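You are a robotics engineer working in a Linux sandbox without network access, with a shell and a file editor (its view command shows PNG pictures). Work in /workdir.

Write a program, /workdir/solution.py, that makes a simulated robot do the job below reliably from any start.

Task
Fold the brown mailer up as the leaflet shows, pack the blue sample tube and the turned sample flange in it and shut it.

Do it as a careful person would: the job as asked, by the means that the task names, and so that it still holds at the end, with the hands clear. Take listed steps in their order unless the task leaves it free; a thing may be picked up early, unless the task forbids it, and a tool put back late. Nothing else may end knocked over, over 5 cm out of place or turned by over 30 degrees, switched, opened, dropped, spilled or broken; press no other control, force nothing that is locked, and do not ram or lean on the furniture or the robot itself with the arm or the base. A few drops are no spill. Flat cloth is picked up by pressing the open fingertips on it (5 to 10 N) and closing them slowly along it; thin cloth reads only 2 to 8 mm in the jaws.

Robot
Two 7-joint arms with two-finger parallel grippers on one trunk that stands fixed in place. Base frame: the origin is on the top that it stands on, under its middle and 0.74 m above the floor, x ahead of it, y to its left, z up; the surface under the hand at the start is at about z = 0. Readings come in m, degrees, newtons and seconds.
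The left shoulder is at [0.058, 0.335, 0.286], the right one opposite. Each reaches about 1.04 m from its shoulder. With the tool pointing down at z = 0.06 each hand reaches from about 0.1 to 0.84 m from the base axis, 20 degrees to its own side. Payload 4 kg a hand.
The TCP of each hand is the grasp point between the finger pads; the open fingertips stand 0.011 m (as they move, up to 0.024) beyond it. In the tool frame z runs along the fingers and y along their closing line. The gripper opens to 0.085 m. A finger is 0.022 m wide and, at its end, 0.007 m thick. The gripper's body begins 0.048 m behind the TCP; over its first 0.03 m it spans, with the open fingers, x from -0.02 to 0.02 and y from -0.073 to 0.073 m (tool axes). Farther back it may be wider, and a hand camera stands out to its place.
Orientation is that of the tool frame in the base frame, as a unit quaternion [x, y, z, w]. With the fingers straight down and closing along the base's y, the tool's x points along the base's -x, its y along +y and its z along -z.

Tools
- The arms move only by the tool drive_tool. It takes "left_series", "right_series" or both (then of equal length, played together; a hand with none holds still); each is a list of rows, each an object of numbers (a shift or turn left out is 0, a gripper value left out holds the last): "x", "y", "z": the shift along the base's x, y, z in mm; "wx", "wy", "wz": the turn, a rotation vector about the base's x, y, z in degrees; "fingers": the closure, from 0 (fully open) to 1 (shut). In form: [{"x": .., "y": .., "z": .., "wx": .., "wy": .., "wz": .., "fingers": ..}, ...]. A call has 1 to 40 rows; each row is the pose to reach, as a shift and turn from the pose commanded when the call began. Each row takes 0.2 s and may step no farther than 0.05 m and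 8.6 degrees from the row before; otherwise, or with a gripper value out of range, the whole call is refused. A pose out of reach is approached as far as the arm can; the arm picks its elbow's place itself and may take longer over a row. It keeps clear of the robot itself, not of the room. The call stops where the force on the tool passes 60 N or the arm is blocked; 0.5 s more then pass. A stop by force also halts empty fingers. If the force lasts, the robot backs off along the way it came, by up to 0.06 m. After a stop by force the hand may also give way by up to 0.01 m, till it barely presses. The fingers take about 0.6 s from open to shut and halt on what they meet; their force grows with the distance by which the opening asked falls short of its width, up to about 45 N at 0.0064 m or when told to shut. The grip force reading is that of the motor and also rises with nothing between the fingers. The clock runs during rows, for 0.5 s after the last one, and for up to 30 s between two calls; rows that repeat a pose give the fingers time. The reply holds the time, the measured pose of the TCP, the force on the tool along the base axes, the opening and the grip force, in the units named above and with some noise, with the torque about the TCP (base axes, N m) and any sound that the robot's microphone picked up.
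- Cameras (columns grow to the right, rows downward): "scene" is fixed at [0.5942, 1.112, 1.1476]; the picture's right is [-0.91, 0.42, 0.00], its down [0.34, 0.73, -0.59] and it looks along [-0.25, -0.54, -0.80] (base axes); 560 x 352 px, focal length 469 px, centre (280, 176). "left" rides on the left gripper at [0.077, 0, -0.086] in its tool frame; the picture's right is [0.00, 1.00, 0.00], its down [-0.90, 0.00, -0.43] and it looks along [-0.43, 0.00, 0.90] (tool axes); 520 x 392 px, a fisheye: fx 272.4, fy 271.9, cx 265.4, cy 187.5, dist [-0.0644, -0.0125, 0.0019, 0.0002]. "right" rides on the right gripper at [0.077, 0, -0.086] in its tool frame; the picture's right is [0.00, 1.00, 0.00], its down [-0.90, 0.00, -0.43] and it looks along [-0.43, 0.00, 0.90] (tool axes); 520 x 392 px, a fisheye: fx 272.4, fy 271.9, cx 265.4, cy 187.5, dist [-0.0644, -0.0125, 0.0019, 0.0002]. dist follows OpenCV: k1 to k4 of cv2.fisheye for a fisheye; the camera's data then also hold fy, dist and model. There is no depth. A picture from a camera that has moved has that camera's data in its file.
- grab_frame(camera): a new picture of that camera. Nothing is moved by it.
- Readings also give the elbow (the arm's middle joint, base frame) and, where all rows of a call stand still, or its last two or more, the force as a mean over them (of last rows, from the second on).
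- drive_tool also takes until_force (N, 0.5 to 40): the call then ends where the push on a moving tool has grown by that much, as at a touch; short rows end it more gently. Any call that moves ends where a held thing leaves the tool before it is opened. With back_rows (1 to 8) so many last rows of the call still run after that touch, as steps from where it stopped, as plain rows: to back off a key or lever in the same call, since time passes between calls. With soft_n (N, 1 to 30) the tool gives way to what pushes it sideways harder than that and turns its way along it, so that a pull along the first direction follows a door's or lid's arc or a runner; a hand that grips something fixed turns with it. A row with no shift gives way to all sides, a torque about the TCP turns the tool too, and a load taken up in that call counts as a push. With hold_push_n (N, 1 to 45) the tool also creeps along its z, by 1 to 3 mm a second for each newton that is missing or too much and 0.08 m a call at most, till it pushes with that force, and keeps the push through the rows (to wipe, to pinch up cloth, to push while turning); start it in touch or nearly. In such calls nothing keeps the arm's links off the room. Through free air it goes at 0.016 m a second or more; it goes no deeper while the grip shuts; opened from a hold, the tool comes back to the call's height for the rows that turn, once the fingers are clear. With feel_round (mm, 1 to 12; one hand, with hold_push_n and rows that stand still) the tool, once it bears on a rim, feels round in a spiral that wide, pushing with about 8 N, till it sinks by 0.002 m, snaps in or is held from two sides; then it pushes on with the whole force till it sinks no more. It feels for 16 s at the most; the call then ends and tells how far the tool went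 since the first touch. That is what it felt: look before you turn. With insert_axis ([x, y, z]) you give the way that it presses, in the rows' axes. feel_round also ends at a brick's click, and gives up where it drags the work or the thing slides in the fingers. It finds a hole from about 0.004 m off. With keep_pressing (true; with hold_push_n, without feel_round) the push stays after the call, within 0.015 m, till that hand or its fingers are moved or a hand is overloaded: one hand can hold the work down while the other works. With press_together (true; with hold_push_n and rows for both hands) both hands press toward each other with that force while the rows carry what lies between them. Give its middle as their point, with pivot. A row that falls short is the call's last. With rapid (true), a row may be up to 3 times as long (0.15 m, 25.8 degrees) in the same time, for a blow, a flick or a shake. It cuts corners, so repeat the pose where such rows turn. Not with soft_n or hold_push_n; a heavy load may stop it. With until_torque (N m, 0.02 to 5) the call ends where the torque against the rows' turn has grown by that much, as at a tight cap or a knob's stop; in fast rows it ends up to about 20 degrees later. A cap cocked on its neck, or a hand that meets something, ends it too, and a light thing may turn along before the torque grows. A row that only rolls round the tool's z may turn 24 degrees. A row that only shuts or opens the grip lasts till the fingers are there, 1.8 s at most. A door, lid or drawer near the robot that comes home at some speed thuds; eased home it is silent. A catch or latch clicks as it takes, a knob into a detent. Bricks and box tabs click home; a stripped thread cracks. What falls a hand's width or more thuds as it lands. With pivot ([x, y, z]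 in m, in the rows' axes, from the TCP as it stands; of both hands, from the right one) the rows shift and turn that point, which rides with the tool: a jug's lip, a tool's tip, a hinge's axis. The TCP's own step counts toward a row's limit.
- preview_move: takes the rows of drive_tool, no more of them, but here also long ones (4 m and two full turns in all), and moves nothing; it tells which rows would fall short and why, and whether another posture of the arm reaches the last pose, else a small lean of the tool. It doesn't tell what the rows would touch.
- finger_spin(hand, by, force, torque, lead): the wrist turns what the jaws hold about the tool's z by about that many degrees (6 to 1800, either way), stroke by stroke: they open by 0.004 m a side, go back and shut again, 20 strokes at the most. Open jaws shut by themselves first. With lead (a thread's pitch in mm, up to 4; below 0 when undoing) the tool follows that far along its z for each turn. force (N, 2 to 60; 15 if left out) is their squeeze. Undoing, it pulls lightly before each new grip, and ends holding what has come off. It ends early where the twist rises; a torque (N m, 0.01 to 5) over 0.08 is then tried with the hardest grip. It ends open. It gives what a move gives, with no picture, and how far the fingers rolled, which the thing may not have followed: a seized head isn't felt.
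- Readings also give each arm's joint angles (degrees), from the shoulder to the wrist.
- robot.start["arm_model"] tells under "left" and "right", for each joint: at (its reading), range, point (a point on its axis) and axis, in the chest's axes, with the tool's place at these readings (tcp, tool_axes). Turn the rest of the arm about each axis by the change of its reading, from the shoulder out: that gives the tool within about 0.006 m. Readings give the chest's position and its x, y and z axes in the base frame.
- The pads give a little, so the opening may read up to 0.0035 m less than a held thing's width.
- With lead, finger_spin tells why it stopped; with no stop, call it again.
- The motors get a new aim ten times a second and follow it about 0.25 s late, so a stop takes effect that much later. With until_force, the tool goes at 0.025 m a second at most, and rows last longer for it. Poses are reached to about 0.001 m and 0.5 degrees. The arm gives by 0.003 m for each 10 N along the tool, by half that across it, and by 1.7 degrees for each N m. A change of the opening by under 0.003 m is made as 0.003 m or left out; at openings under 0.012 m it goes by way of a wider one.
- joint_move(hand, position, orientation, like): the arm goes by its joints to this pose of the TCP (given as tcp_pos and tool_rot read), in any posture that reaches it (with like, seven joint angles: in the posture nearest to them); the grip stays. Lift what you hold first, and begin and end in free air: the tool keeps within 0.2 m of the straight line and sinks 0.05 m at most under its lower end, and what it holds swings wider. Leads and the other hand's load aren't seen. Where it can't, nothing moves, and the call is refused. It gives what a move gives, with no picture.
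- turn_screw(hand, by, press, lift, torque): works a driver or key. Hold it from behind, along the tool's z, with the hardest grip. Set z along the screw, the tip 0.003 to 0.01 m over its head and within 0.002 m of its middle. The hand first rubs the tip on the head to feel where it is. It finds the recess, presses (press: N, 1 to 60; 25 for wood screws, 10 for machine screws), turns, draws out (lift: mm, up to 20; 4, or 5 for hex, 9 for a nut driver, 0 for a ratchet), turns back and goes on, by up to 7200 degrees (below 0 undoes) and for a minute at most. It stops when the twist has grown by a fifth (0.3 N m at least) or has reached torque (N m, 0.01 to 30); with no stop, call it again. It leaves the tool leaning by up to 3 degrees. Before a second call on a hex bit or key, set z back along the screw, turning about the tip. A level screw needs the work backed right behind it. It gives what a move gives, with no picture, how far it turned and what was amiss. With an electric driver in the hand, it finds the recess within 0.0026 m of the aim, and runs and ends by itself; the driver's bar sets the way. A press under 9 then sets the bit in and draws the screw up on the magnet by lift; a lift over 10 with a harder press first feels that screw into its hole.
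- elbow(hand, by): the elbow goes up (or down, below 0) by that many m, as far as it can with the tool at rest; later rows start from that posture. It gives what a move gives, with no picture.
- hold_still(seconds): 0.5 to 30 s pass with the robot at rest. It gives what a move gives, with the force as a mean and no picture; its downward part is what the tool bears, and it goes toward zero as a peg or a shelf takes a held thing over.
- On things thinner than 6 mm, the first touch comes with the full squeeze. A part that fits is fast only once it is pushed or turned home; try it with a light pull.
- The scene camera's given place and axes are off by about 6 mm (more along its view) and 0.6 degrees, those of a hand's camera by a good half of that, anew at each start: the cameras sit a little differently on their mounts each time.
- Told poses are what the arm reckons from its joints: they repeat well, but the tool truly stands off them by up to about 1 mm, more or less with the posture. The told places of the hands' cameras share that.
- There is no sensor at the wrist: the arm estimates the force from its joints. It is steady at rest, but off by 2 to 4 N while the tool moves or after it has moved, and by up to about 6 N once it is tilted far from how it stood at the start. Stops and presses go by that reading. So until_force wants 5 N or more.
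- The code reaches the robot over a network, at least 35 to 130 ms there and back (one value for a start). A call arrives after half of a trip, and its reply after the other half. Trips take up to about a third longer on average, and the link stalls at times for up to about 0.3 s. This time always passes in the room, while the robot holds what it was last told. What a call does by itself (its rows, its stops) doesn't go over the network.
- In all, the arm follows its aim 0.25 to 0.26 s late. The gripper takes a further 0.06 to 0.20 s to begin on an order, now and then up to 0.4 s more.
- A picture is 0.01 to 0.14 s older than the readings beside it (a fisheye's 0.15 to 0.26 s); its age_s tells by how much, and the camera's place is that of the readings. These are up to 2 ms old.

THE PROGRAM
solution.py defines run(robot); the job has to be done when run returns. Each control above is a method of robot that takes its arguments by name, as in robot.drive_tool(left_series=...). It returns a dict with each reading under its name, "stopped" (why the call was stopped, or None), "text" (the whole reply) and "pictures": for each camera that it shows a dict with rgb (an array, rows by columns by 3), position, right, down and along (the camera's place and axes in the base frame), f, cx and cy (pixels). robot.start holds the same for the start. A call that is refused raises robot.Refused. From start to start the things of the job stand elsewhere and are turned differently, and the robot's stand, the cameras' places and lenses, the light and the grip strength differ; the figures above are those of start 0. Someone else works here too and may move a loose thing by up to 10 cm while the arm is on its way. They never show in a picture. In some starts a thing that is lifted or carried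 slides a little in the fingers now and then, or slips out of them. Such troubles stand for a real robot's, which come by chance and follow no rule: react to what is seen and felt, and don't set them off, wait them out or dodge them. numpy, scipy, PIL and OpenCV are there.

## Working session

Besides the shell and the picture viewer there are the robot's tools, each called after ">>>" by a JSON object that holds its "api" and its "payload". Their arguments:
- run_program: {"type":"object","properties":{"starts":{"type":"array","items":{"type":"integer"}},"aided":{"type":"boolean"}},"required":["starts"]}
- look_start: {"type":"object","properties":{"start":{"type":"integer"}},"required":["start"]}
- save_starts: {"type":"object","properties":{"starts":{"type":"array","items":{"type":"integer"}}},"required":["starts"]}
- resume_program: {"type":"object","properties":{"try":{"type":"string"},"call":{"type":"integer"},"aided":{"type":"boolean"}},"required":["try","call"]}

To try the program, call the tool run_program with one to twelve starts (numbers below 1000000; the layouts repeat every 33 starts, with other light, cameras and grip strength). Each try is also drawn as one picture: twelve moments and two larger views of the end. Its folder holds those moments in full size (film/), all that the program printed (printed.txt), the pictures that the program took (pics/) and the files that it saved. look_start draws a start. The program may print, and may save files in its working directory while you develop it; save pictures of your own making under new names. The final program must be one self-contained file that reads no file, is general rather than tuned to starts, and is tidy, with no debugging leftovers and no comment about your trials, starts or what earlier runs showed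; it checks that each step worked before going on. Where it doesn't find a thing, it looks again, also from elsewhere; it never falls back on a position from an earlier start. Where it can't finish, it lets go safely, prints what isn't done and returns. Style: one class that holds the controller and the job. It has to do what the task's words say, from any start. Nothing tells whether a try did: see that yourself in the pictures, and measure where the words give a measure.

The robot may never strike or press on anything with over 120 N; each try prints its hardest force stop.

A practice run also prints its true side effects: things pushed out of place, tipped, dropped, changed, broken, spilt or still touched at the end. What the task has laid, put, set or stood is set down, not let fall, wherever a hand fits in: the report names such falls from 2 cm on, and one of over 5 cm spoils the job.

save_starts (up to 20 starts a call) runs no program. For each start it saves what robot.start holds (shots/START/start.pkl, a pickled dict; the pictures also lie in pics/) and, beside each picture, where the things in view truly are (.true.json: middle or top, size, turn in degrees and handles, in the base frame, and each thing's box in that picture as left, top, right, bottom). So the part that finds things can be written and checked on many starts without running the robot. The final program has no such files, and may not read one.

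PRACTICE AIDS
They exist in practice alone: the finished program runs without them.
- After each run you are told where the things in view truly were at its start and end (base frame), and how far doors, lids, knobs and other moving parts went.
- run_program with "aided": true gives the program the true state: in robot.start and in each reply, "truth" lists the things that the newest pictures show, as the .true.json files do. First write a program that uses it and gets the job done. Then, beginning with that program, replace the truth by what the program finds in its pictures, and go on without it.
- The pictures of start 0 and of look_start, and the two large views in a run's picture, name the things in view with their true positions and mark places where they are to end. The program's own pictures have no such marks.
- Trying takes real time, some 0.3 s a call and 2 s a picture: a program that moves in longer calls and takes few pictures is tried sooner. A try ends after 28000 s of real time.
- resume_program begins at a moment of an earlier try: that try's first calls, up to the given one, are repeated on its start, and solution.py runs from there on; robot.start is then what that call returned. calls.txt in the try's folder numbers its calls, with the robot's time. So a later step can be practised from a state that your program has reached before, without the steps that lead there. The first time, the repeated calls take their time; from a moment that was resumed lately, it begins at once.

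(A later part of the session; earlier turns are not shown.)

>>> {"api": "run_program", "payload": {"starts": [123,125,126,128,129,131,132,137], "aided": false}}

```text
start 123: the program ran to its end; ended at 1461 s after 834 calls; force stops 0; side effects: none; picture: runs/076_start123/film.png
truly, at the start (base frame, m): brown mailer middle [0.206, 0.044, 0.002], turned -23.0 degrees; blue sample tube middle [0.201, 0.552, 0.01], turned -134.0 degrees; brown mailer inside top [0.208, 0.048, 0.003], turned -23.0 degrees; turned sample flange middle [0.063, -0.167, 0.009], turned 69.0 degrees; brown mailer right back ear middle [0.357, 0.076, 0.002], turned to 0.0 degrees (shut 90.0, open 0.0); brown mailer right outer wall middle [0.33, -0.009, 0.002], turned to -0.0 degrees (shut 90.0, open 0.0); brown mailer right wall top middle [0.362, -0.023, 0.002], turned to 0.0 degrees (shut 90.0, open 0.0); brown mailer right inner wall middle [0.394, -0.037, 0.002], turned to 0.0 degrees (shut 90.0, open 0.0); leaflet middle [0.569, 0.15, 0.133], turned -90.0 degrees; brown mailer right lid wing middle [0.383, 0.164, 0.002], turned to 0.0 degrees (shut 90.0, open 0.0); brown mailer back wall middle [0.242, 0.127, 0.002], turned to -0.0 degrees (shut 90.0, open 0.0); brown mailer right front ear middle [0.287, -0.088, 0.002], turned to -0.0 degrees (shut 90.0, open 0.0); brown mailer lid middle [0.277, 0.209, 0.002], turned to -0.0 degrees (shut 90.0, open 0.0); brown mailer front wall middle [0.17, -0.039, 0.002], turned to 0.0 degrees (shut 90.0, open 0.0); brown mailer tuck flap middle [0.311, 0.287, 0.002], turned to -0.0 degrees (shut 90.0, open 0.0); brown mailer left back ear middle [0.125, 0.176, 0.002], turned to 0.0 degrees (shut 90.0, open 0.0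)
truly, at the end (base frame, m): brown mailer right wall top middle [0.32, -0.008, 0.065], turned to 90.5 degrees (shut 90.0, open 0.0); brown mailer left wall top middle [0.277, 0.188, 0.065], turned to 87.2 degrees (shut 90.0, open 0.0); brown mailer right lid wing middle [0.319, 0.0, 0.039], turned to 89.0 degrees (shut 90.0, open 0.0); brown mailer right outer wall middle [0.321, -0.011, 0.033], turned to 89.6 degrees (shut 90.0, open 0.0); brown mailer right inner wall middle [0.319, -0.004, 0.033], turned to 88.8 degrees (shut 90.0, open 0.0); brown mailer lid middle [0.299, 0.09, 0.062], turned to 91.2 degrees (shut 90.0, open 0.0); brown mailer left lid wing middle [0.279, 0.18, 0.039], turned to 89.1 degrees (shut 90.0, open 0.0); brown mailer left inner wall middle [0.278, 0.184, 0.034], turned to 92.1 degrees (shut 90.0, open 0.0); brown mailer left outer wall middle [0.276, 0.191, 0.033], turned to 89.6 degrees (shut 90.0, open 0.0); brown mailer front wall middle [0.241, 0.077, 0.033], turned to 89.2 degrees (shut 90.0, open 0.0); brown mailer tuck flap middle [0.243, 0.078, 0.032], turned to 88.4 degrees (shut 90.0, open 0.0); brown mailer back wall middle [0.356, 0.102, 0.033], turned to 91.1 degrees (shut 90.0, open 0.0); leaflet middle [0.569, 0.15, 0.133], turned -90.0 degrees
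truly, parts that move: brown mailer right back ear turns from 90 (shut) to 0 (open) degrees: 0 at the start, -31.6 to 143.4 on the way, 89.5 at the end; brown mailer right outer wall turns from 90 (shut) to 0 (open) degrees: -0 at the start, -0 to 90.5 on the way, 89.6 at the end; brown mailer right wall top turns from 90 (shut) to 0 (open) degrees: 0 at the start, 0 to 99.3 on the way, 90.5 at the end; brown mailer right inner wall turns from 90 (shut) to 0 (open) degrees: 0 at the start, 0 to 109.1 on the way, 88.8 at the end; brown mailer right lid wing turns from 90 (shut) to 0 (open) degrees: 0 at the start, 0 to 143.2 on the way, 89 at the end; brown mailer back wall turns from 90 (shut) to 0 (open) degrees: -0 at the start, -0 to 147.9 on the way, 91.1 at the end; brown mailer right front ear turns from 90 (shut) to 0 (open) degrees: -0 at the start, -31.1 to 144.6 on the way, 89.5 at the end; brown mailer lid turns from 90 (shut) to 0 (open) degrees: -0 at the start, -62.9 to 91.2 on the way, 91.2 at the end

start 125: the program ran to its end; ended at 1452 s after 801 calls; force stops 0; side effects: none; picture: runs/076_start125/film.png
truly, at the start (base frame, m): brown mailer middle [0.192, -0.078, 0.002], turned -15.0 degrees; blue sample tube middle [0.312, 0.452, 0.01], turned 96.0 degrees; brown mailer inside top [0.193, -0.075, 0.003], turned -15.0 degrees; turned sample flange middle [0.027, -0.228, 0.009], turned 171.0 degrees; leaflet middle [0.581, 0.068, 0.133], turned -89.0 degrees; brown mailer right inner wall middle [0.389, -0.132, 0.002], turned to 0.0 degrees (shut 90.0, open 0.0); brown mailer right lid wing middle [0.351, 0.065, 0.002], turned to 0.0 degrees (shut 90.0, open 0.0); brown mailer right wall top middle [0.356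, -0.123, 0.002], turned to 0.0 degrees (shut 90.0, open 0.0); brown mailer tuck flap middle [0.261, 0.177, 0.002], turned to -0.0 degrees (shut 90.0, open 0.0); brown mailer right outer wall middle [0.323, -0.114, 0.002], turned to -0.0 degrees (shut 90.0, open 0.0); brown mailer lid middle [0.239, 0.095, 0.002], turned to -0.0 degrees (shut 90.0, open 0.0); brown mailer right back ear middle [0.337, -0.025, 0.002], turned to 0.0 degrees (shut 90.0, open 0.0); brown mailer right front ear middle [0.291, -0.197, 0.002], turned to -0.0 degrees (shut 90.0, open 0.0); brown mailer back wall middle [0.216, 0.009, 0.002], turned to -0.0 degrees (shut 90.0, open 0.0); brown mailer left lid wing middle [0.128, 0.125, 0.002], turned to 0.0 degrees (shut 90.0, open 0.0); brown mailer front wall middle [0.169, -0.166, 0.002], turned to 0.0 degrees (shut 90.0, open 0.0)
truly, at the end (base frame, m): brown mailer right wall top middle [0.31, 0.01, 0.065], turned to 89.5 degrees (shut 90.0, open 0.0); brown mailer left wall top middle [0.273, 0.207, 0.065], turned to 89.2 degrees (shut 90.0, open 0.0); brown mailer right lid wing middle [0.309, 0.018, 0.039], turned to 89.1 degrees (shut 90.0, open 0.0); brown mailer right outer wall middle [0.311, 0.007, 0.033], turned to 89.6 degrees (shut 90.0, open 0.0); brown mailer right inner wall middle [0.309, 0.014, 0.034], turned to 89.8 degrees (shut 90.0, open 0.0); brown mailer lid middle [0.292, 0.109, 0.062], turned to 91.2 degrees (shut 90.0, open 0.0); brown mailer left lid wing middle [0.275, 0.2, 0.039], turned to 89.1 degrees (shut 90.0, open 0.0); brown mailer left inner wall middle [0.274, 0.204, 0.034], turned to 90.2 degrees (shut 90.0, open 0.0); brown mailer left outer wall middle [0.272, 0.211, 0.033], turned to 89.6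 degrees (shut 90.0, open 0.0); brown mailer front wall middle [0.233, 0.098, 0.033], turned to 89.3 degrees (shut 90.0, open 0.0); brown mailer tuck flap middle [0.236, 0.098, 0.032], turned to 88.3 degrees (shut 90.0, open 0.0); brown mailer back wall middle [0.349, 0.12, 0.033], turned to 91.0 degrees (shut 90.0, open 0.0); leaflet middle [0.581, 0.068, 0.133], turned -89.0 degrees
truly, parts that move: brown mailer right inner wall turns from 90 (shut) to 0 (open) degrees: 0 at the start, 0 to 109.4 on the way, 89.8 at the end; brown mailer right lid wing turns from 90 (shut) to 0 (open) degrees: 0 at the start, -0.2 to 145 on the way, 89.1 at the end; brown mailer right wall top turns from 90 (shut) to 0 (open) degrees: 0 at the start, -0.1 to 99 on the way, 89.5 at the end; brown mailer tuck flap turns from 90 (shut) to 0 (open) degrees: -0 at the start, -32.5 to 121.5 on the way, 88.3 at the end; brown mailer right outer wall turns from 90 (shut) to 0 (open) degrees: -0 at the start, -0 to 90.5 on the way, 89.6 at the end; brown mailer lid turns from 90 (shut) to 0 (open) degrees: -0 at the start, -63.3 to 91.3 on the way, 91.2 at the end; brown mailer right back ear turns from 90 (shut) to 0 (open) degrees: 0 at the start, -34.4 to 143.7 on the way, 89.5 at the end; brown mailer right front ear turns from 90 (shut) to 0 (open) degrees: -0 at the start, -30.2 to 144.2 on the way, 89.5 at the end

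start 126: the program ran to its end; ended at 1487 s after 875 calls; force stops 1, the hardest at 60 N; side effects: none; picture: runs/076_start126/film.png
truly, at the start (base frame, m): brown mailer middle [0.289, 0.381, 0.002], turned -115.0 degrees; blue sample tube middle [0.543, 0.591, 0.01], turned -118.0 degrees; brown mailer inside top [0.292, 0.379, 0.003], turned -115.0 degrees; turned sample flange middle [0.098, 0.143, 0.009], turned 167.0 degrees; leaflet middle [0.593, 0.103, 0.133], turned -128.0 degrees; brown mailer left back ear middle [0.423, 0.457, 0.002], turned to 0.0 degrees (shut 90.0, open 0.0); brown mailer right lid wing middle [0.403, 0.2, 0.002], turned to 0.0 degrees (shut 90.0, open 0.0); brown mailer left lid wing middle [0.501, 0.409, 0.002], turned to 0.0 degrees (shut 90.0, open 0.0); brown mailer left outer wall middle [0.346, 0.503, 0.002], turned to -0.0 degrees (shut 90.0, open 0.0); brown mailer left wall top middle [0.361, 0.535, 0.002], turned to 0.0 degrees (shut 90.0, open 0.0); brown mailer left inner wall middle [0.375, 0.566, 0.002], turned to 0.0 degrees (shut 90.0, open 0.0); brown mailer right back ear middle [0.316, 0.229, 0.002], turned to 0.0 degrees (shut 90.0, open 0.0); brown mailer back wall middle [0.371, 0.343, 0.002], turned to -0.0 degrees (shut 90.0, open 0.0); brown mailer lid middle [0.451, 0.305, 0.002], turned to -0.0 degrees (shut 90.0, open 0.0); brown mailer right inner wall middle [0.202, 0.196, 0.002], turned to 0.0 degrees (shut 90.0, open 0.0); brown mailer left front ear middle [0.261, 0.533, 0.002], turned to -0.0 degrees (shut 90.0, open 0.0)
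truly, at the end (base frame, m): brown mailer right wall top middle [0.297, 0.017, 0.065], turned to 90.3 degrees (shut 90.0, open 0.0); brown mailer left wall top middle [0.254, 0.212, 0.065], turned to 84.4 degrees (shut 90.0, open 0.0); brown mailer right lid wing middle [0.296, 0.024, 0.039], turned to 89.0 degrees (shut 90.0, open 0.0); brown mailer right outer wall middle [0.298, 0.013, 0.033], turned to 89.6 degrees (shut 90.0, open 0.0); brown mailer right inner wall middle [0.297, 0.02, 0.034], turned to 89.1 degrees (shut 90.0, open 0.0); brown mailer left lid wing middle [0.256, 0.205, 0.039], turned to 89.0 degrees (shut 90.0, open 0.0); brown mailer lid middle [0.276, 0.114, 0.063], turned to 90.6 degrees (shut 90.0, open 0.0); brown mailer left inner wall middle [0.255, 0.209, 0.034], turned to 94.9 degrees (shut 90.0, open 0.0); brown mailer left outer wall middle [0.253, 0.215, 0.033], turned to 89.6 degrees (shut 90.0, open 0.0); brown mailer tuck flap middle [0.221, 0.102, 0.033], turned to 89.0 degrees (shut 90.0, open 0.0); brown mailer front wall middle [0.218, 0.101, 0.033], turned to 89.2 degrees (shut 90.0, open 0.0); brown mailer back wall middle [0.333, 0.127, 0.033], turned to 91.2 degrees (shut 90.0, open 0.0); leaflet middle [0.593, 0.103, 0.133], turned -128.0 degrees
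truly, parts that move: brown mailer left back ear turns from 90 (shut) to 0 (open) degrees: 0 at the start, -31.7 to 145.5 on the way, 89.5 at the end; brown mailer right lid wing turns from 90 (shut) to 0 (open) degrees: 0 at the start, 0 to 146.1 on the way, 89 at the end; brown mailer left lid wing turns from 90 (shut) to 0 (open) degrees: 0 at the start, 0 to 146.2 on the way, 89 at the end; brown mailer left outer wall turns from 90 (shut) to 0 (open) degrees: -0 at the start, -0.1 to 91 on the way, 89.6 at the end; brown mailer left wall top turns from 90 (shut) to 0 (open) degrees: 0 at the start, 0 to 96.3 on the way, 84.4 at the end; brown mailer left inner wall turns from 90 (shut) to 0 (open) degrees: 0 at the start, 0 to 110.2 on the way, 94.9 at the end; brown mailer right back ear turns from 90 (shut) to 0 (open) degrees: 0 at the start, -31.7 to 145.2 on the way, 89.5 at the end; brown mailer back wall turns from 90 (shut) to 0 (open) degrees: -0 at the start, -0 to 147.9 on the way, 91.2 at the end
The front wall is not folded yet.

start 128: the program ran to its end; ended at 190 s after 93 calls; force stops 0; side effects: none; picture: runs/076_start128/film.png
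truly, at the start (base frame, m): brown mailer middle [0.205, 0.156, 0.002], turned 132.0 degrees; blue sample tube middle [0.178, 0.412, 0.01], turned 26.0 degrees; brown mailer inside top [0.202, 0.153, 0.003], turned 132.0 degrees; turned sample flange middle [0.094, -0.173, 0.009], turned 49.0 degrees; brown mailer left inner wall middle [0.342, 0.004, 0.002], turned to 0.0 degrees (shut 90.0, open 0.0); brown mailer left wall top middle [0.319, 0.03, 0.002], turned to 0.0 degrees (shut 90.0, open 0.0); brown mailer left outer wall middle [0.296, 0.055, 0.002], turned to -0.0 degrees (shut 90.0, open 0.0); brown mailer left front ear middle [0.356, 0.122, 0.002], turned to -0.0 degrees (shut 90.0, open 0.0); brown mailer left back ear middle [0.224, 0.002, 0.002], turned to 0.0 degrees (shut 90.0, open 0.0); tape measure middle [0.54, 0.71, 0.033], turned -120.0 degrees; brown mailer front wall middle [0.272, 0.216, 0.002], turned to 0.0 degrees (shut 90.0, open 0.0); brown mailer left lid wing middle [0.149, -0.051, 0.002], turned to 0.0 degrees (shut 90.0, open 0.0); brown mailer back wall middle [0.138, 0.095, 0.002], turned to -0.0 degrees (shut 90.0, open 0.0); leaflet middle [0.583, 0.263, 0.133], turned -87.0 degrees; brown mailer lid middle [0.072, 0.035, 0.002], turned to -0.0 degrees (shut 90.0, open 0.0); brown mailer right front ear middle [0.187, 0.309, 0.002], turned to -0.0 degrees (shut 90.0, open 0.0)
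truly, at the end (base frame, m): brown mailer middle [0.213, 0.125, 0.002], turned 124.0 degrees; blue sample tube middle [0.178, 0.412, 0.01], turned 26.0 degrees; brown mailer inside top [0.209, 0.123, 0.003], turned 124.0 degrees; turned sample flange middle [0.094, -0.173, 0.009], turned 49.0 degrees; brown mailer front wall middle [0.263, 0.159, 0.033], turned to 86.2 degrees (shut 90.0, open 0.0); brown mailer right front ear middle [0.199, 0.267, 0.031], turned to -12.3 degrees (shut 90.0, open 0.0); brown mailer left front ear middle [0.337, 0.057, 0.031], turned to -12.3 degrees (shut 90.0, open 0.0); brown mailer right outer wall middle [0.138, 0.238, 0.002], turned to 0.0 degrees (shut 90.0, open 0.0); brown mailer left outer wall middle [0.287, 0.013, 0.002], turned to 0.0 degrees (shut 90.0, open 0.0); brown mailer right wall top middle [0.119, 0.267, 0.002], turned to 0.0 degrees (shut 90.0, open 0.0); brown mailer left wall top middle [0.306, -0.016, 0.002], turned to 0.0 degrees (shut 90.0, open 0.0); brown mailer left back ear middle [0.208, -0.029, 0.002], turned to 0.2 degrees (shut 90.0, open 0.0); brown mailer back wall middle [0.137, 0.075, 0.002], turned to 0.0 degrees (shut 90.0, open 0.0); brown mailer left inner wall middle [0.325, -0.045, 0.002], turned to -0.0 degrees (shut 90.0, open 0.0); brown mailer right inner wall middle [0.1, 0.295, 0.002], turned to 0.0 degrees (shut 90.0, open 0.0); brown mailer right back ear middle [0.069, 0.181, 0.002], turned to 0.0 degrees (shut 90.0, open 0.0)
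truly, parts that move: brown mailer left inner wall turns from 90 (shut) to 0 (open) degrees: 0 at the start, 0 to 0 on the way, -0 at the end; brown mailer left wall top turns from 90 (shut) to 0 (open) degrees: 0 at the start, 0 to 1.1 on the way, 0 at the end; brown mailer left outer wall turns from 90 (shut) to 0 (open) degrees: -0 at the start, -0 to 0.1 on the way, 0 at the end; brown mailer left front ear turns from 90 (shut) to 0 (open) degrees: -0 at the start, -27.8 to 0.2 on the way, -12.3 at the end; brown mailer left back ear turns from 90 (shut) to 0 (open) degrees: 0 at the start, 0 to 0.2 on the way, 0.2 at the end; brown mailer front wall turns from 90 (shut) to 0 (open) degrees: 0 at the start, 0 to 146.4 on the way, 86.2 at the end; brown mailer left lid wing turns from 90 (shut) to 0 (open) degrees: 0 at the start, 0 to 0.1 on the way, 0.1 at the end; brown mailer back wall turns from 90 (shut) to 0 (open) degrees: -0 at the start, -0 to -0 on the way, 0 at the end

start 129: the program ran to its end; ended at 1786 s after 1016 calls; force stops 2, the hardest at 60 N; side effects: none; picture: runs/076_start129/film.png
truly, at the start (base frame, m): brown mailer middle [0.287, 0.421, 0.002], turned -114.0 degrees; blue sample tube middle [0.527, 0.529, 0.01], turned -3.0 degrees; brown mailer inside top [0.291, 0.42, 0.003], turned -114.0 degrees; turned sample flange middle [0.148, 0.098, 0.009], turned 146.0 degrees; brown mailer left inner wall middle [0.369, 0.609, 0.002], turned to 0.0 degrees (shut 90.0, open 0.0); brown mailer left wall top middle [0.355, 0.577, 0.002], turned to 0.0 degrees (shut 90.0, open 0.0); brown mailer left outer wall middle [0.341, 0.545, 0.002], turned to -0.0 degrees (shut 90.0, open 0.0); brown mailer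 left back ear middle [0.419, 0.502, 0.002], turned to 0.0 degrees (shut 90.0, open 0.0); brown mailer left front ear middle [0.256, 0.573, 0.002], turned to -0.0 degrees (shut 90.0, open 0.0); brown mailer left lid wing middle [0.498, 0.455, 0.002], turned to 0.0 degrees (shut 90.0, open 0.0); brown mailer back wall middle [0.37, 0.385, 0.002], turned to -0.0 degrees (shut 90.0, open 0.0); brown mailer front wall middle [0.204, 0.457, 0.002], turned to 0.0 degrees (shut 90.0, open 0.0); brown mailer lid middle [0.452, 0.35, 0.002], turned to -0.0 degrees (shut 90.0, open 0.0); leaflet middle [0.634, 0.189, 0.133], turned -138.0 degrees; brown mailer right lid wing middle [0.406, 0.244, 0.002], turned to 0.0 degrees (shut 90.0, open 0.0); brown mailer right back ear middle [0.319, 0.27, 0.002], turned to 0.0 degrees (shut 90.0, open 0.0)
truly, at the end (base frame, m): brown mailer right wall top middle [0.323, 0.078, 0.064], turned to 91.8 degrees (shut 90.0, open 0.0); brown mailer right lid wing middle [0.319, 0.085, 0.039], turned to 89.0 degrees (shut 90.0, open 0.0); brown mailer right outer wall middle [0.325, 0.075, 0.033], turned to 89.6 degrees (shut 90.0, open 0.0); brown mailer right inner wall middle [0.321, 0.082, 0.033], turned to 87.5 degrees (shut 90.0, open 0.0); brown mailer lid middle [0.271, 0.164, 0.063], turned to 90.6 degrees (shut 90.0, open 0.0); brown mailer left wall top middle [0.218, 0.249, 0.065], turned to 86.2 degrees (shut 90.0, open 0.0); brown mailer back wall middle [0.32, 0.194, 0.033], turned to 91.2 degrees (shut 90.0, open 0.0); brown mailer left lid wing middle [0.222, 0.242, 0.039], turned to 89.0 degrees (shut 90.0, open 0.0); brown mailer front wall middle [0.22, 0.132, 0.033], turned to 89.2 degrees (shut 90.0, open 0.0);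 brown mailer left inner wall middle [0.22, 0.246, 0.034], turned to 93.2 degrees (shut 90.0, open 0.0); brown mailer left outer wall middle [0.216, 0.252, 0.033], turned to 89.6 degrees (shut 90.0, open 0.0); leaflet middle [0.634, 0.189, 0.133], turned -138.0 degrees
truly, parts that move: brown mailer left inner wall turns from 90 (shut) to 0 (open) degrees: 0 at the start, -0.1 to 101.3 on the way, 93.2 at the end; brown mailer left wall top turns from 90 (shut) to 0 (open) degrees: 0 at the start, -0.1 to 97.9 on the way, 86.2 at the end; brown mailer left outer wall turns from 90 (shut) to 0 (open) degrees: -0 at the start, -0 to 90.5 on the way, 89.6 at the end; brown mailer left back ear turns from 90 (shut) to 0 (open) degrees: 0 at the start, -46.6 to 145 on the way, 89.5 at the end; brown mailer left front ear turns from 90 (shut) to 0 (open) degrees: -0 at the start, -52.4 to 147.5 on the way, 89.5 at the end; brown mailer left lid wing turns from 90 (shut) to 0 (open) degrees: 0 at the start, -0.8 to 148.1 on the way, 89 at the end; brown mailer back wall turns from 90 (shut) to 0 (open) degrees: -0 at the start, -0.1 to 151.5 on the way, 91.2 at the end; brown mailer front wall turns from 90 (shut) to 0 (open) degrees: 0 at the start, 0 to 153.2 on the way, 89.2 at the end
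The front wall is not folded yet.
The front wall is not folded yet.
The back wall is not folded yet.
The back wall is not folded yet.

start 131: the program ran to its end; ended at 1328 s after 789 calls; force stops 0; side effects: none; picture: runs/076_start131/film.png
truly, at the start (base frame, m): brown mailer middle [0.263, 0.364, 0.002], turned -129.0 degrees; blue sample tube middle [0.521, 0.639, 0.01], turned 90.0 degrees; brown mailer inside top [0.266, 0.361, 0.003], turned -129.0 degrees; turned sample flange middle [-0.005, 0.22, 0.009], turned 57.0 degrees; brown mailer left inner wall middle [0.392, 0.522, 0.002], turned to 0.0 degrees (shut 90.0, open 0.0); leaflet middle [0.595, 0.082, 0.133], turned -127.0 degrees; brown mailer left wall top middle [0.371, 0.495, 0.002], turned to 0.0 degrees (shut 90.0, open 0.0); brown mailer right lid wing middle [0.329, 0.161, 0.002], turned to 0.0 degrees (shut 90.0, open 0.0); brown mailer left outer wall middle [0.348, 0.468, 0.002], turned to -0.0 degrees (shut 90.0, open 0.0); brown mailer left back ear middle [0.412, 0.405, 0.002], turned to 0.0 degrees (shut 90.0, open 0.0); brown mailer tuck flap middle [0.468, 0.196, 0.002], turned to -0.0 degrees (shut 90.0, open 0.0); brown mailer left front ear middle [0.274, 0.518, 0.002], turned to -0.0 degrees (shut 90.0, open 0.0); brown mailer right back ear middle [0.252, 0.21, 0.002], turned to 0.0 degrees (shut 90.0, open 0.0); brown mailer lid middle [0.402, 0.25, 0.002], turned to -0.0 degrees (shut 90.0, open 0.0); brown mailer left lid wing middle [0.475, 0.339, 0.002], turned to 0.0 degrees (shut 90.0, open 0.0); brown mailer back wall middle [0.333, 0.307, 0.002], turned to -0.0 degrees (shut 90.0, open 0.0)
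truly, at the end (base frame, m): brown mailer left wall top middle [0.395, 0.2, 0.065], turned to 87.1 degrees (shut 90.0, open 0.0); brown mailer right wall top middle [0.248, 0.336, 0.065], turned to 90.3 degrees (shut 90.0, open 0.0); brown mailer lid middle [0.321, 0.268, 0.062], turned to 91.2 degrees (shut 90.0, open 0.0); brown mailer left lid wing middle [0.389, 0.205, 0.039], turned to 89.1 degrees (shut 90.0, open 0.0); brown mailer left inner wall middle [0.392, 0.202, 0.034], turned to 92.2 degrees (shut 90.0, open 0.0); brown mailer left outer wall middle [0.398, 0.198, 0.033], turned to 89.6 degrees (shut 90.0, open 0.0); brown mailer right lid wing middle [0.254, 0.33, 0.039], turned to 89.0 degrees (shut 90.0, open 0.0); brown mailer right inner wall middle [0.251, 0.334, 0.034], turned to 89.1 degrees (shut 90.0, open 0.0); brown mailer right outer wall middle [0.246, 0.338, 0.033], turned to 89.6 degrees (shut 90.0, open 0.0); brown mailer front wall middle [0.362, 0.312, 0.033], turned to 89.3 degrees (shut 90.0, open 0.0); brown mailer tuck flap middle [0.36, 0.309, 0.032], turned to 88.4 degrees (shut 90.0, open 0.0); brown mailer back wall middle [0.282, 0.225, 0.033], turned to 91.1 degrees (shut 90.0, open 0.0); leaflet middle [0.595, 0.082, 0.133], turned -127.0 degrees
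truly, parts that move: brown mailer left inner wall turns from 90 (shut) to 0 (open) degrees: 0 at the start, 0 to 109.5 on the way, 92.2 at the end; brown mailer left wall top turns from 90 (shut) to 0 (open) degrees: 0 at the start, -0.1 to 97.2 on the way, 87.1 at the end; brown mailer right lid wing turns from 90 (shut) to 0 (open) degrees: 0 at the start, 0 to 145.7 on the way, 89 at the end; brown mailer left outer wall turns from 90 (shut) to 0 (open) degrees: -0 at the start, -0.1 to 91 on the way, 89.6 at the end; brown mailer left back ear turns from 90 (shut) to 0 (open) degrees: 0 at the start, -28.9 to 143.1 on the way, 89.5 at the end; brown mailer tuck flap turns from 90 (shut) to 0 (open) degrees: -0 at the start, -33.1 to 121.3 on the way, 88.4 at the end; brown mailer left front ear turns from 90 (shut) to 0 (open) degrees: -0 at the start, -46.1 to 143.6 on the way, 89.5 at the end; brown mailer right back ear turns from 90 (shut) to 0 (open) degrees: 0 at the start, -28.9 to 146.7 on the way, 89.5 at the end

start 132: the program ran to its end; ended at 1491 s after 859 calls; force stops 0; side effects: none; picture: runs/076_start132/film.png
truly, at the start (base frame, m): brown mailer middle [0.229, 0.439, 0.002], turned -116.0 degrees; blue sample tube middle [0.597, 0.599, 0.01], turned 11.0 degrees; brown mailer inside top [0.232, 0.437, 0.003], turned -116.0 degrees; turned sample flange middle [0.094, 0.117, 0.009], turned 5.0 degrees; leaflet middle [0.466, 0.038, 0.133], turned -142.0 degrees; brown mailer left lid wing middle [0.441, 0.462, 0.002], turned to 0.0 degrees (shut 90.0, open 0.0); brown mailer left back ear middle [0.365, 0.512, 0.002], turned to 0.0 degrees (shut 90.0, open 0.0); brown mailer left wall top middle [0.304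, 0.591, 0.002], turned to 0.0 degrees (shut 90.0, open 0.0); brown mailer left inner wall middle [0.32, 0.622, 0.002], turned to 0.0 degrees (shut 90.0, open 0.0); brown mailer left outer wall middle [0.289, 0.56, 0.002], turned to -0.0 degrees (shut 90.0, open 0.0); brown mailer lid middle [0.389, 0.359, 0.002], turned to -0.0 degrees (shut 90.0, open 0.0); brown mailer back wall middle [0.31, 0.399, 0.002], turned to -0.0 degrees (shut 90.0, open 0.0); brown mailer tuck flap middle [0.466, 0.321, 0.002], turned to -0.0 degrees (shut 90.0, open 0.0); brown mailer right lid wing middle [0.338, 0.255, 0.002], turned to 0.0 degrees (shut 90.0, open 0.0); brown mailer left front ear middle [0.205, 0.592, 0.002], turned to -0.0 degrees (shut 90.0, open 0.0); brown mailer right back ear middle [0.252, 0.286, 0.002], turned to 0.0 degrees (shut 90.0, open 0.0)
truly, at the end (base frame, m): brown mailer left wall top middle [0.333, 0.292, 0.065], turned to 89.6 degrees (shut 90.0, open 0.0); brown mailer right wall top middle [0.462, 0.445, 0.064], turned to 91.0 degrees (shut 90.0, open 0.0); brown mailer left lid wing middle [0.337, 0.298, 0.039], turned to 89.0 degrees (shut 90.0, open 0.0); brown mailer lid middle [0.397, 0.369, 0.062], turned to 91.1 degrees (shut 90.0, open 0.0); brown mailer left inner wall middle [0.335, 0.295, 0.034], turned to 89.7 degrees (shut 90.0, open 0.0); brown mailer left outer wall middle [0.331, 0.289, 0.033], turned to 89.6 degrees (shut 90.0, open 0.0); brown mailer right lid wing middle [0.457, 0.439, 0.039], turned to 89.0 degrees (shut 90.0, open 0.0); brown mailer front wall middle [0.443, 0.33, 0.033], turned to 89.2 degrees (shut 90.0, open 0.0); brown mailer tuck flap middle [0.441, 0.332, 0.032], turned to 88.5 degrees (shut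 90.0, open 0.0); brown mailer right outer wall middle [0.464, 0.448, 0.033], turned to 89.6 degrees (shut 90.0, open 0.0); brown mailer right inner wall middle [0.46, 0.442, 0.033], turned to 88.3 degrees (shut 90.0, open 0.0); leaflet middle [0.466, 0.038, 0.133], turned -142.0 degrees; brown mailer back wall middle [0.353, 0.406, 0.033], turned to 91.2 degrees (shut 90.0, open 0.0)
truly, parts that move: brown mailer left lid wing turns from 90 (shut) to 0 (open) degrees: 0 at the start, 0 to 146.5 on the way, 89 at the end; brown mailer left back ear turns from 90 (shut) to 0 (open) degrees: 0 at the start, -40.2 to 140.2 on the way, 89.5 at the end; brown mailer left wall top turns from 90 (shut) to 0 (open) degrees: 0 at the start, 0 to 97.7 on the way, 89.6 at the end; brown mailer left inner wall turns from 90 (shut) to 0 (open) degrees: 0 at the start, 0 to 103.1 on the way, 89.7 at the end; brown mailer left outer wall turns from 90 (shut) to 0 (open) degrees: -0 at the start, -0 to 90.5 on the way, 89.6 at the end; brown mailer lid turns from 90 (shut) to 0 (open) degrees: -0 at the start, -63.3 to 91.1 on the way, 91.1 at the end; brown mailer back wall turns from 90 (shut) to 0 (open) degrees: -0 at the start, -0 to 149.9 on the way, 91.2 at the end; brown mailer tuck flap turns from 90 (shut) to 0 (open) degrees: -0 at the start, -32.8 to 122 on the way, 88.5 at the end

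start 137: the program ran to its end; ended at 1465 s after 853 calls; force stops 1, the hardest at 60 N; side effects: none; picture: runs/076_start137/film.png
truly, at the start (base frame, m): brown mailer middle [0.262, 0.394, 0.002], turned -149.0 degrees; blue sample tube middle [0.412, 0.588, 0.01], turned 168.0 degrees; brown mailer inside top [0.264, 0.391, 0.003], turned -149.0 degrees; turned sample flange middle [0.043, 0.151, 0.009], turned -16.0 degrees; leaflet middle [0.455, 0.012, 0.133], turned -144.0 degrees; brown mailer left wall top middle [0.407, 0.483, 0.002], turned to 0.0 degrees (shut 90.0, open 0.0); brown mailer left inner wall middle [0.436, 0.501, 0.002], turned to 0.0 degrees (shut 90.0, open 0.0); brown mailer left outer wall middle [0.377, 0.465, 0.002], turned to -0.0 degrees (shut 90.0, open 0.0); brown mailer left front ear middle [0.323, 0.536, 0.002], turned to -0.0 degrees (shut 90.0, open 0.0); brown mailer left back ear middle [0.416, 0.384, 0.002], turned to 0.0 degrees (shut 90.0, open 0.0); brown mailer tuck flap middle [0.4, 0.168, 0.002], turned to -0.0 degrees (shut 90.0, open 0.0); brown mailer right lid wing middle [0.258, 0.18, 0.002], turned to 0.0 degrees (shut 90.0, open 0.0); brown mailer left lid wing middle [0.454, 0.301, 0.002], turned to 0.0 degrees (shut 90.0, open 0.0); brown mailer lid middle [0.356, 0.241, 0.002], turned to -0.0 degrees (shut 90.0, open 0.0); brown mailer front wall middle [0.215, 0.471, 0.002], turned to 0.0 degrees (shut 90.0, open 0.0); brown mailer back wall middle [0.309, 0.317, 0.002], turned to -0.0 degrees (shut 90.0, open 0.0)
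truly, at the end (base frame, m): brown mailer left wall top middle [0.36, 0.295, 0.065], turned to 89.4 degrees (shut 90.0, open 0.0); brown mailer left lid wing middle [0.364, 0.301, 0.039], turned to 89.0 degrees (shut 90.0, open 0.0); brown mailer lid middle [0.424, 0.371, 0.062], turned to 91.1 degrees (shut 90.0, open 0.0); brown mailer left inner wall middle [0.362, 0.298, 0.034], turned to 89.9 degrees (shut 90.0, open 0.0); brown mailer left outer wall middle [0.358, 0.292, 0.033], turned to 89.6 degrees (shut 90.0, open 0.0); brown mailer front wall middle [0.47, 0.333, 0.033], turned to 89.2 degrees (shut 90.0, open 0.0); brown mailer tuck flap middle [0.468, 0.335, 0.032], turned to 88.5 degrees (shut 90.0, open 0.0); brown mailer right wall top middle [0.489, 0.448, 0.064], turned to 91.6 degrees (shut 90.0, open 0.0); brown mailer right lid wing middle [0.484, 0.442, 0.039], turned to 89.0 degrees (shut 90.0, open 0.0); leaflet middle [0.455, 0.012, 0.133], turned -144.0 degrees; brown mailer right inner wall middle [0.487, 0.445, 0.033], turned to 87.8 degrees (shut 90.0, open 0.0); brown mailer right outer wall middle [0.492, 0.45, 0.033], turned to 89.6 degrees (shut 90.0, open 0.0); brown mailer back wall middle [0.38, 0.409, 0.033], turned to 91.1 degrees (shut 90.0, open 0.0); tape measure middle [0.884, 0.403, 0.033], turned -165.0 degrees
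truly, parts that move: brown mailer left wall top turns from 90 (shut) to 0 (open) degrees: 0 at the start, -0.1 to 94.2 on the way, 89.4 at the end; brown mailer left inner wall turns from 90 (shut) to 0 (open) degrees: 0 at the start, 0 to 109.6 on the way, 89.9 at the end; brown mailer left outer wall turns from 90 (shut) to 0 (open) degrees: -0 at the start, -0 to 90.6 on the way, 89.6 at the end; brown mailer left front ear turns from 90 (shut) to 0 (open) degrees: -0 at the start, -36.9 to 143.1 on the way, 89.5 at the end; brown mailer left back ear turns from 90 (shut) to 0 (open) degrees: 0 at the start, -41.4 to 143.1 on the way, 89.5 at the end; brown mailer tuck flap turns from 90 (shut) to 0 (open) degrees: -0 at the start, -33.5 to 117.8 on the way, 88.5 at the end; brown mailer right lid wing turns from 90 (shut) to 0 (open) degrees: 0 at the start, 0 to 145.6 on the way, 89 at the end; brown mailer left lid wing turns from 90 (shut) to 0 (open) degrees: 0 at the start, -0.1 to 142.7 on the way, 89 at the end
The front wall is not folded yet.
```

```bash
cd /workdir; tail -25 runs/076_start128/steps.txt | cut -c1-260; cat runs/076_start128/printed.txt; ls runs/076_start128
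```

```text
    views += self.look(placed(self.pose, np.vstack([
             ~~~~~~~~~^^^^^^^^^^^^^^^^^^^^^^^^^^^^^^
        panel_points(name, 15, False) @ frames[name][0].T + frames[name][1]
        ^^^^^^^^^^^^^^^^^^^^^^^^^^^^^^^^^^^^^^^^^^^^^^^^^^^^^^^^^^^^^^^^^^^
        for name in creases]) / 1000), views)
        ^^^^^^^^^^^^^^^^^^^^^^^^^^^^^^^^^^^^^
  File "solution.py", line 1867, in look
    if self.travel_to_best(hand, *options[hand], OPEN):
       ~~~~~~~~~~~~~~~~~~~^^^^^^^^^^^^^^^^^^^^^^^^^^^^
  File "solution.py", line 731, in travel_to_best
    if np.isfinite(costs[index]) and self.route(
                                     ~~~~~~~~~~^
            hand, self.joints(hand, positions[index], rots[index])[0], clearance) is not None:
            ^^^^^^^^^^^^^^^^^^^^^^^^^^^^^^^^^^^^^^^^^^^^^^^^^^^^^^^^^^^^^^^^^^^^^
  File "solution.py", line 2392, in _route
    a=s.posture(hand); s.log('   noroute',hand,L(np.degrees(a)),L(clearance(a[None])[0]*1000),'->',L(np.degrees(goal)),L(clearance(goal[None])[0]*1000))
                                                                ~^^^^^^^^^^^^^^^^^^^^^^^^^^^^
  File "solution.py", line 2275, in <lambda>
    L=lambda v:','.join(str(int(x)) for x in np.round(v))
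               ~~~~~~~~^^^^^^^^^^^^^^^^^^^^^^^^^^^^^^^^^^
  File "solution.py", line 2275, in <genexpr>
    L=lambda v:','.join(str(int(x)) for x in np.round(v))
                            ~~~^^^
OverflowError: cannot convert float infinity to integer

calls.txt
film
film.png
log.txt
pics
printed.txt
solution.py
steps.txt
view001.pkl
view002.pkl
view003.pkl
view004.pkl
view005.pkl
view006.pkl
view007.pkl
view008.pkl
view009.pkl
view010.pkl
view011.pkl
view012.pkl
view013.pkl
view014.pkl
view015.pkl
view016.pkl
view017.pkl
view018.pkl
view019.pkl
view020.pkl
view021.pkl
view022.pkl
view023.pkl
view024.pkl
view025.pkl
view026.pkl
view027.pkl
```

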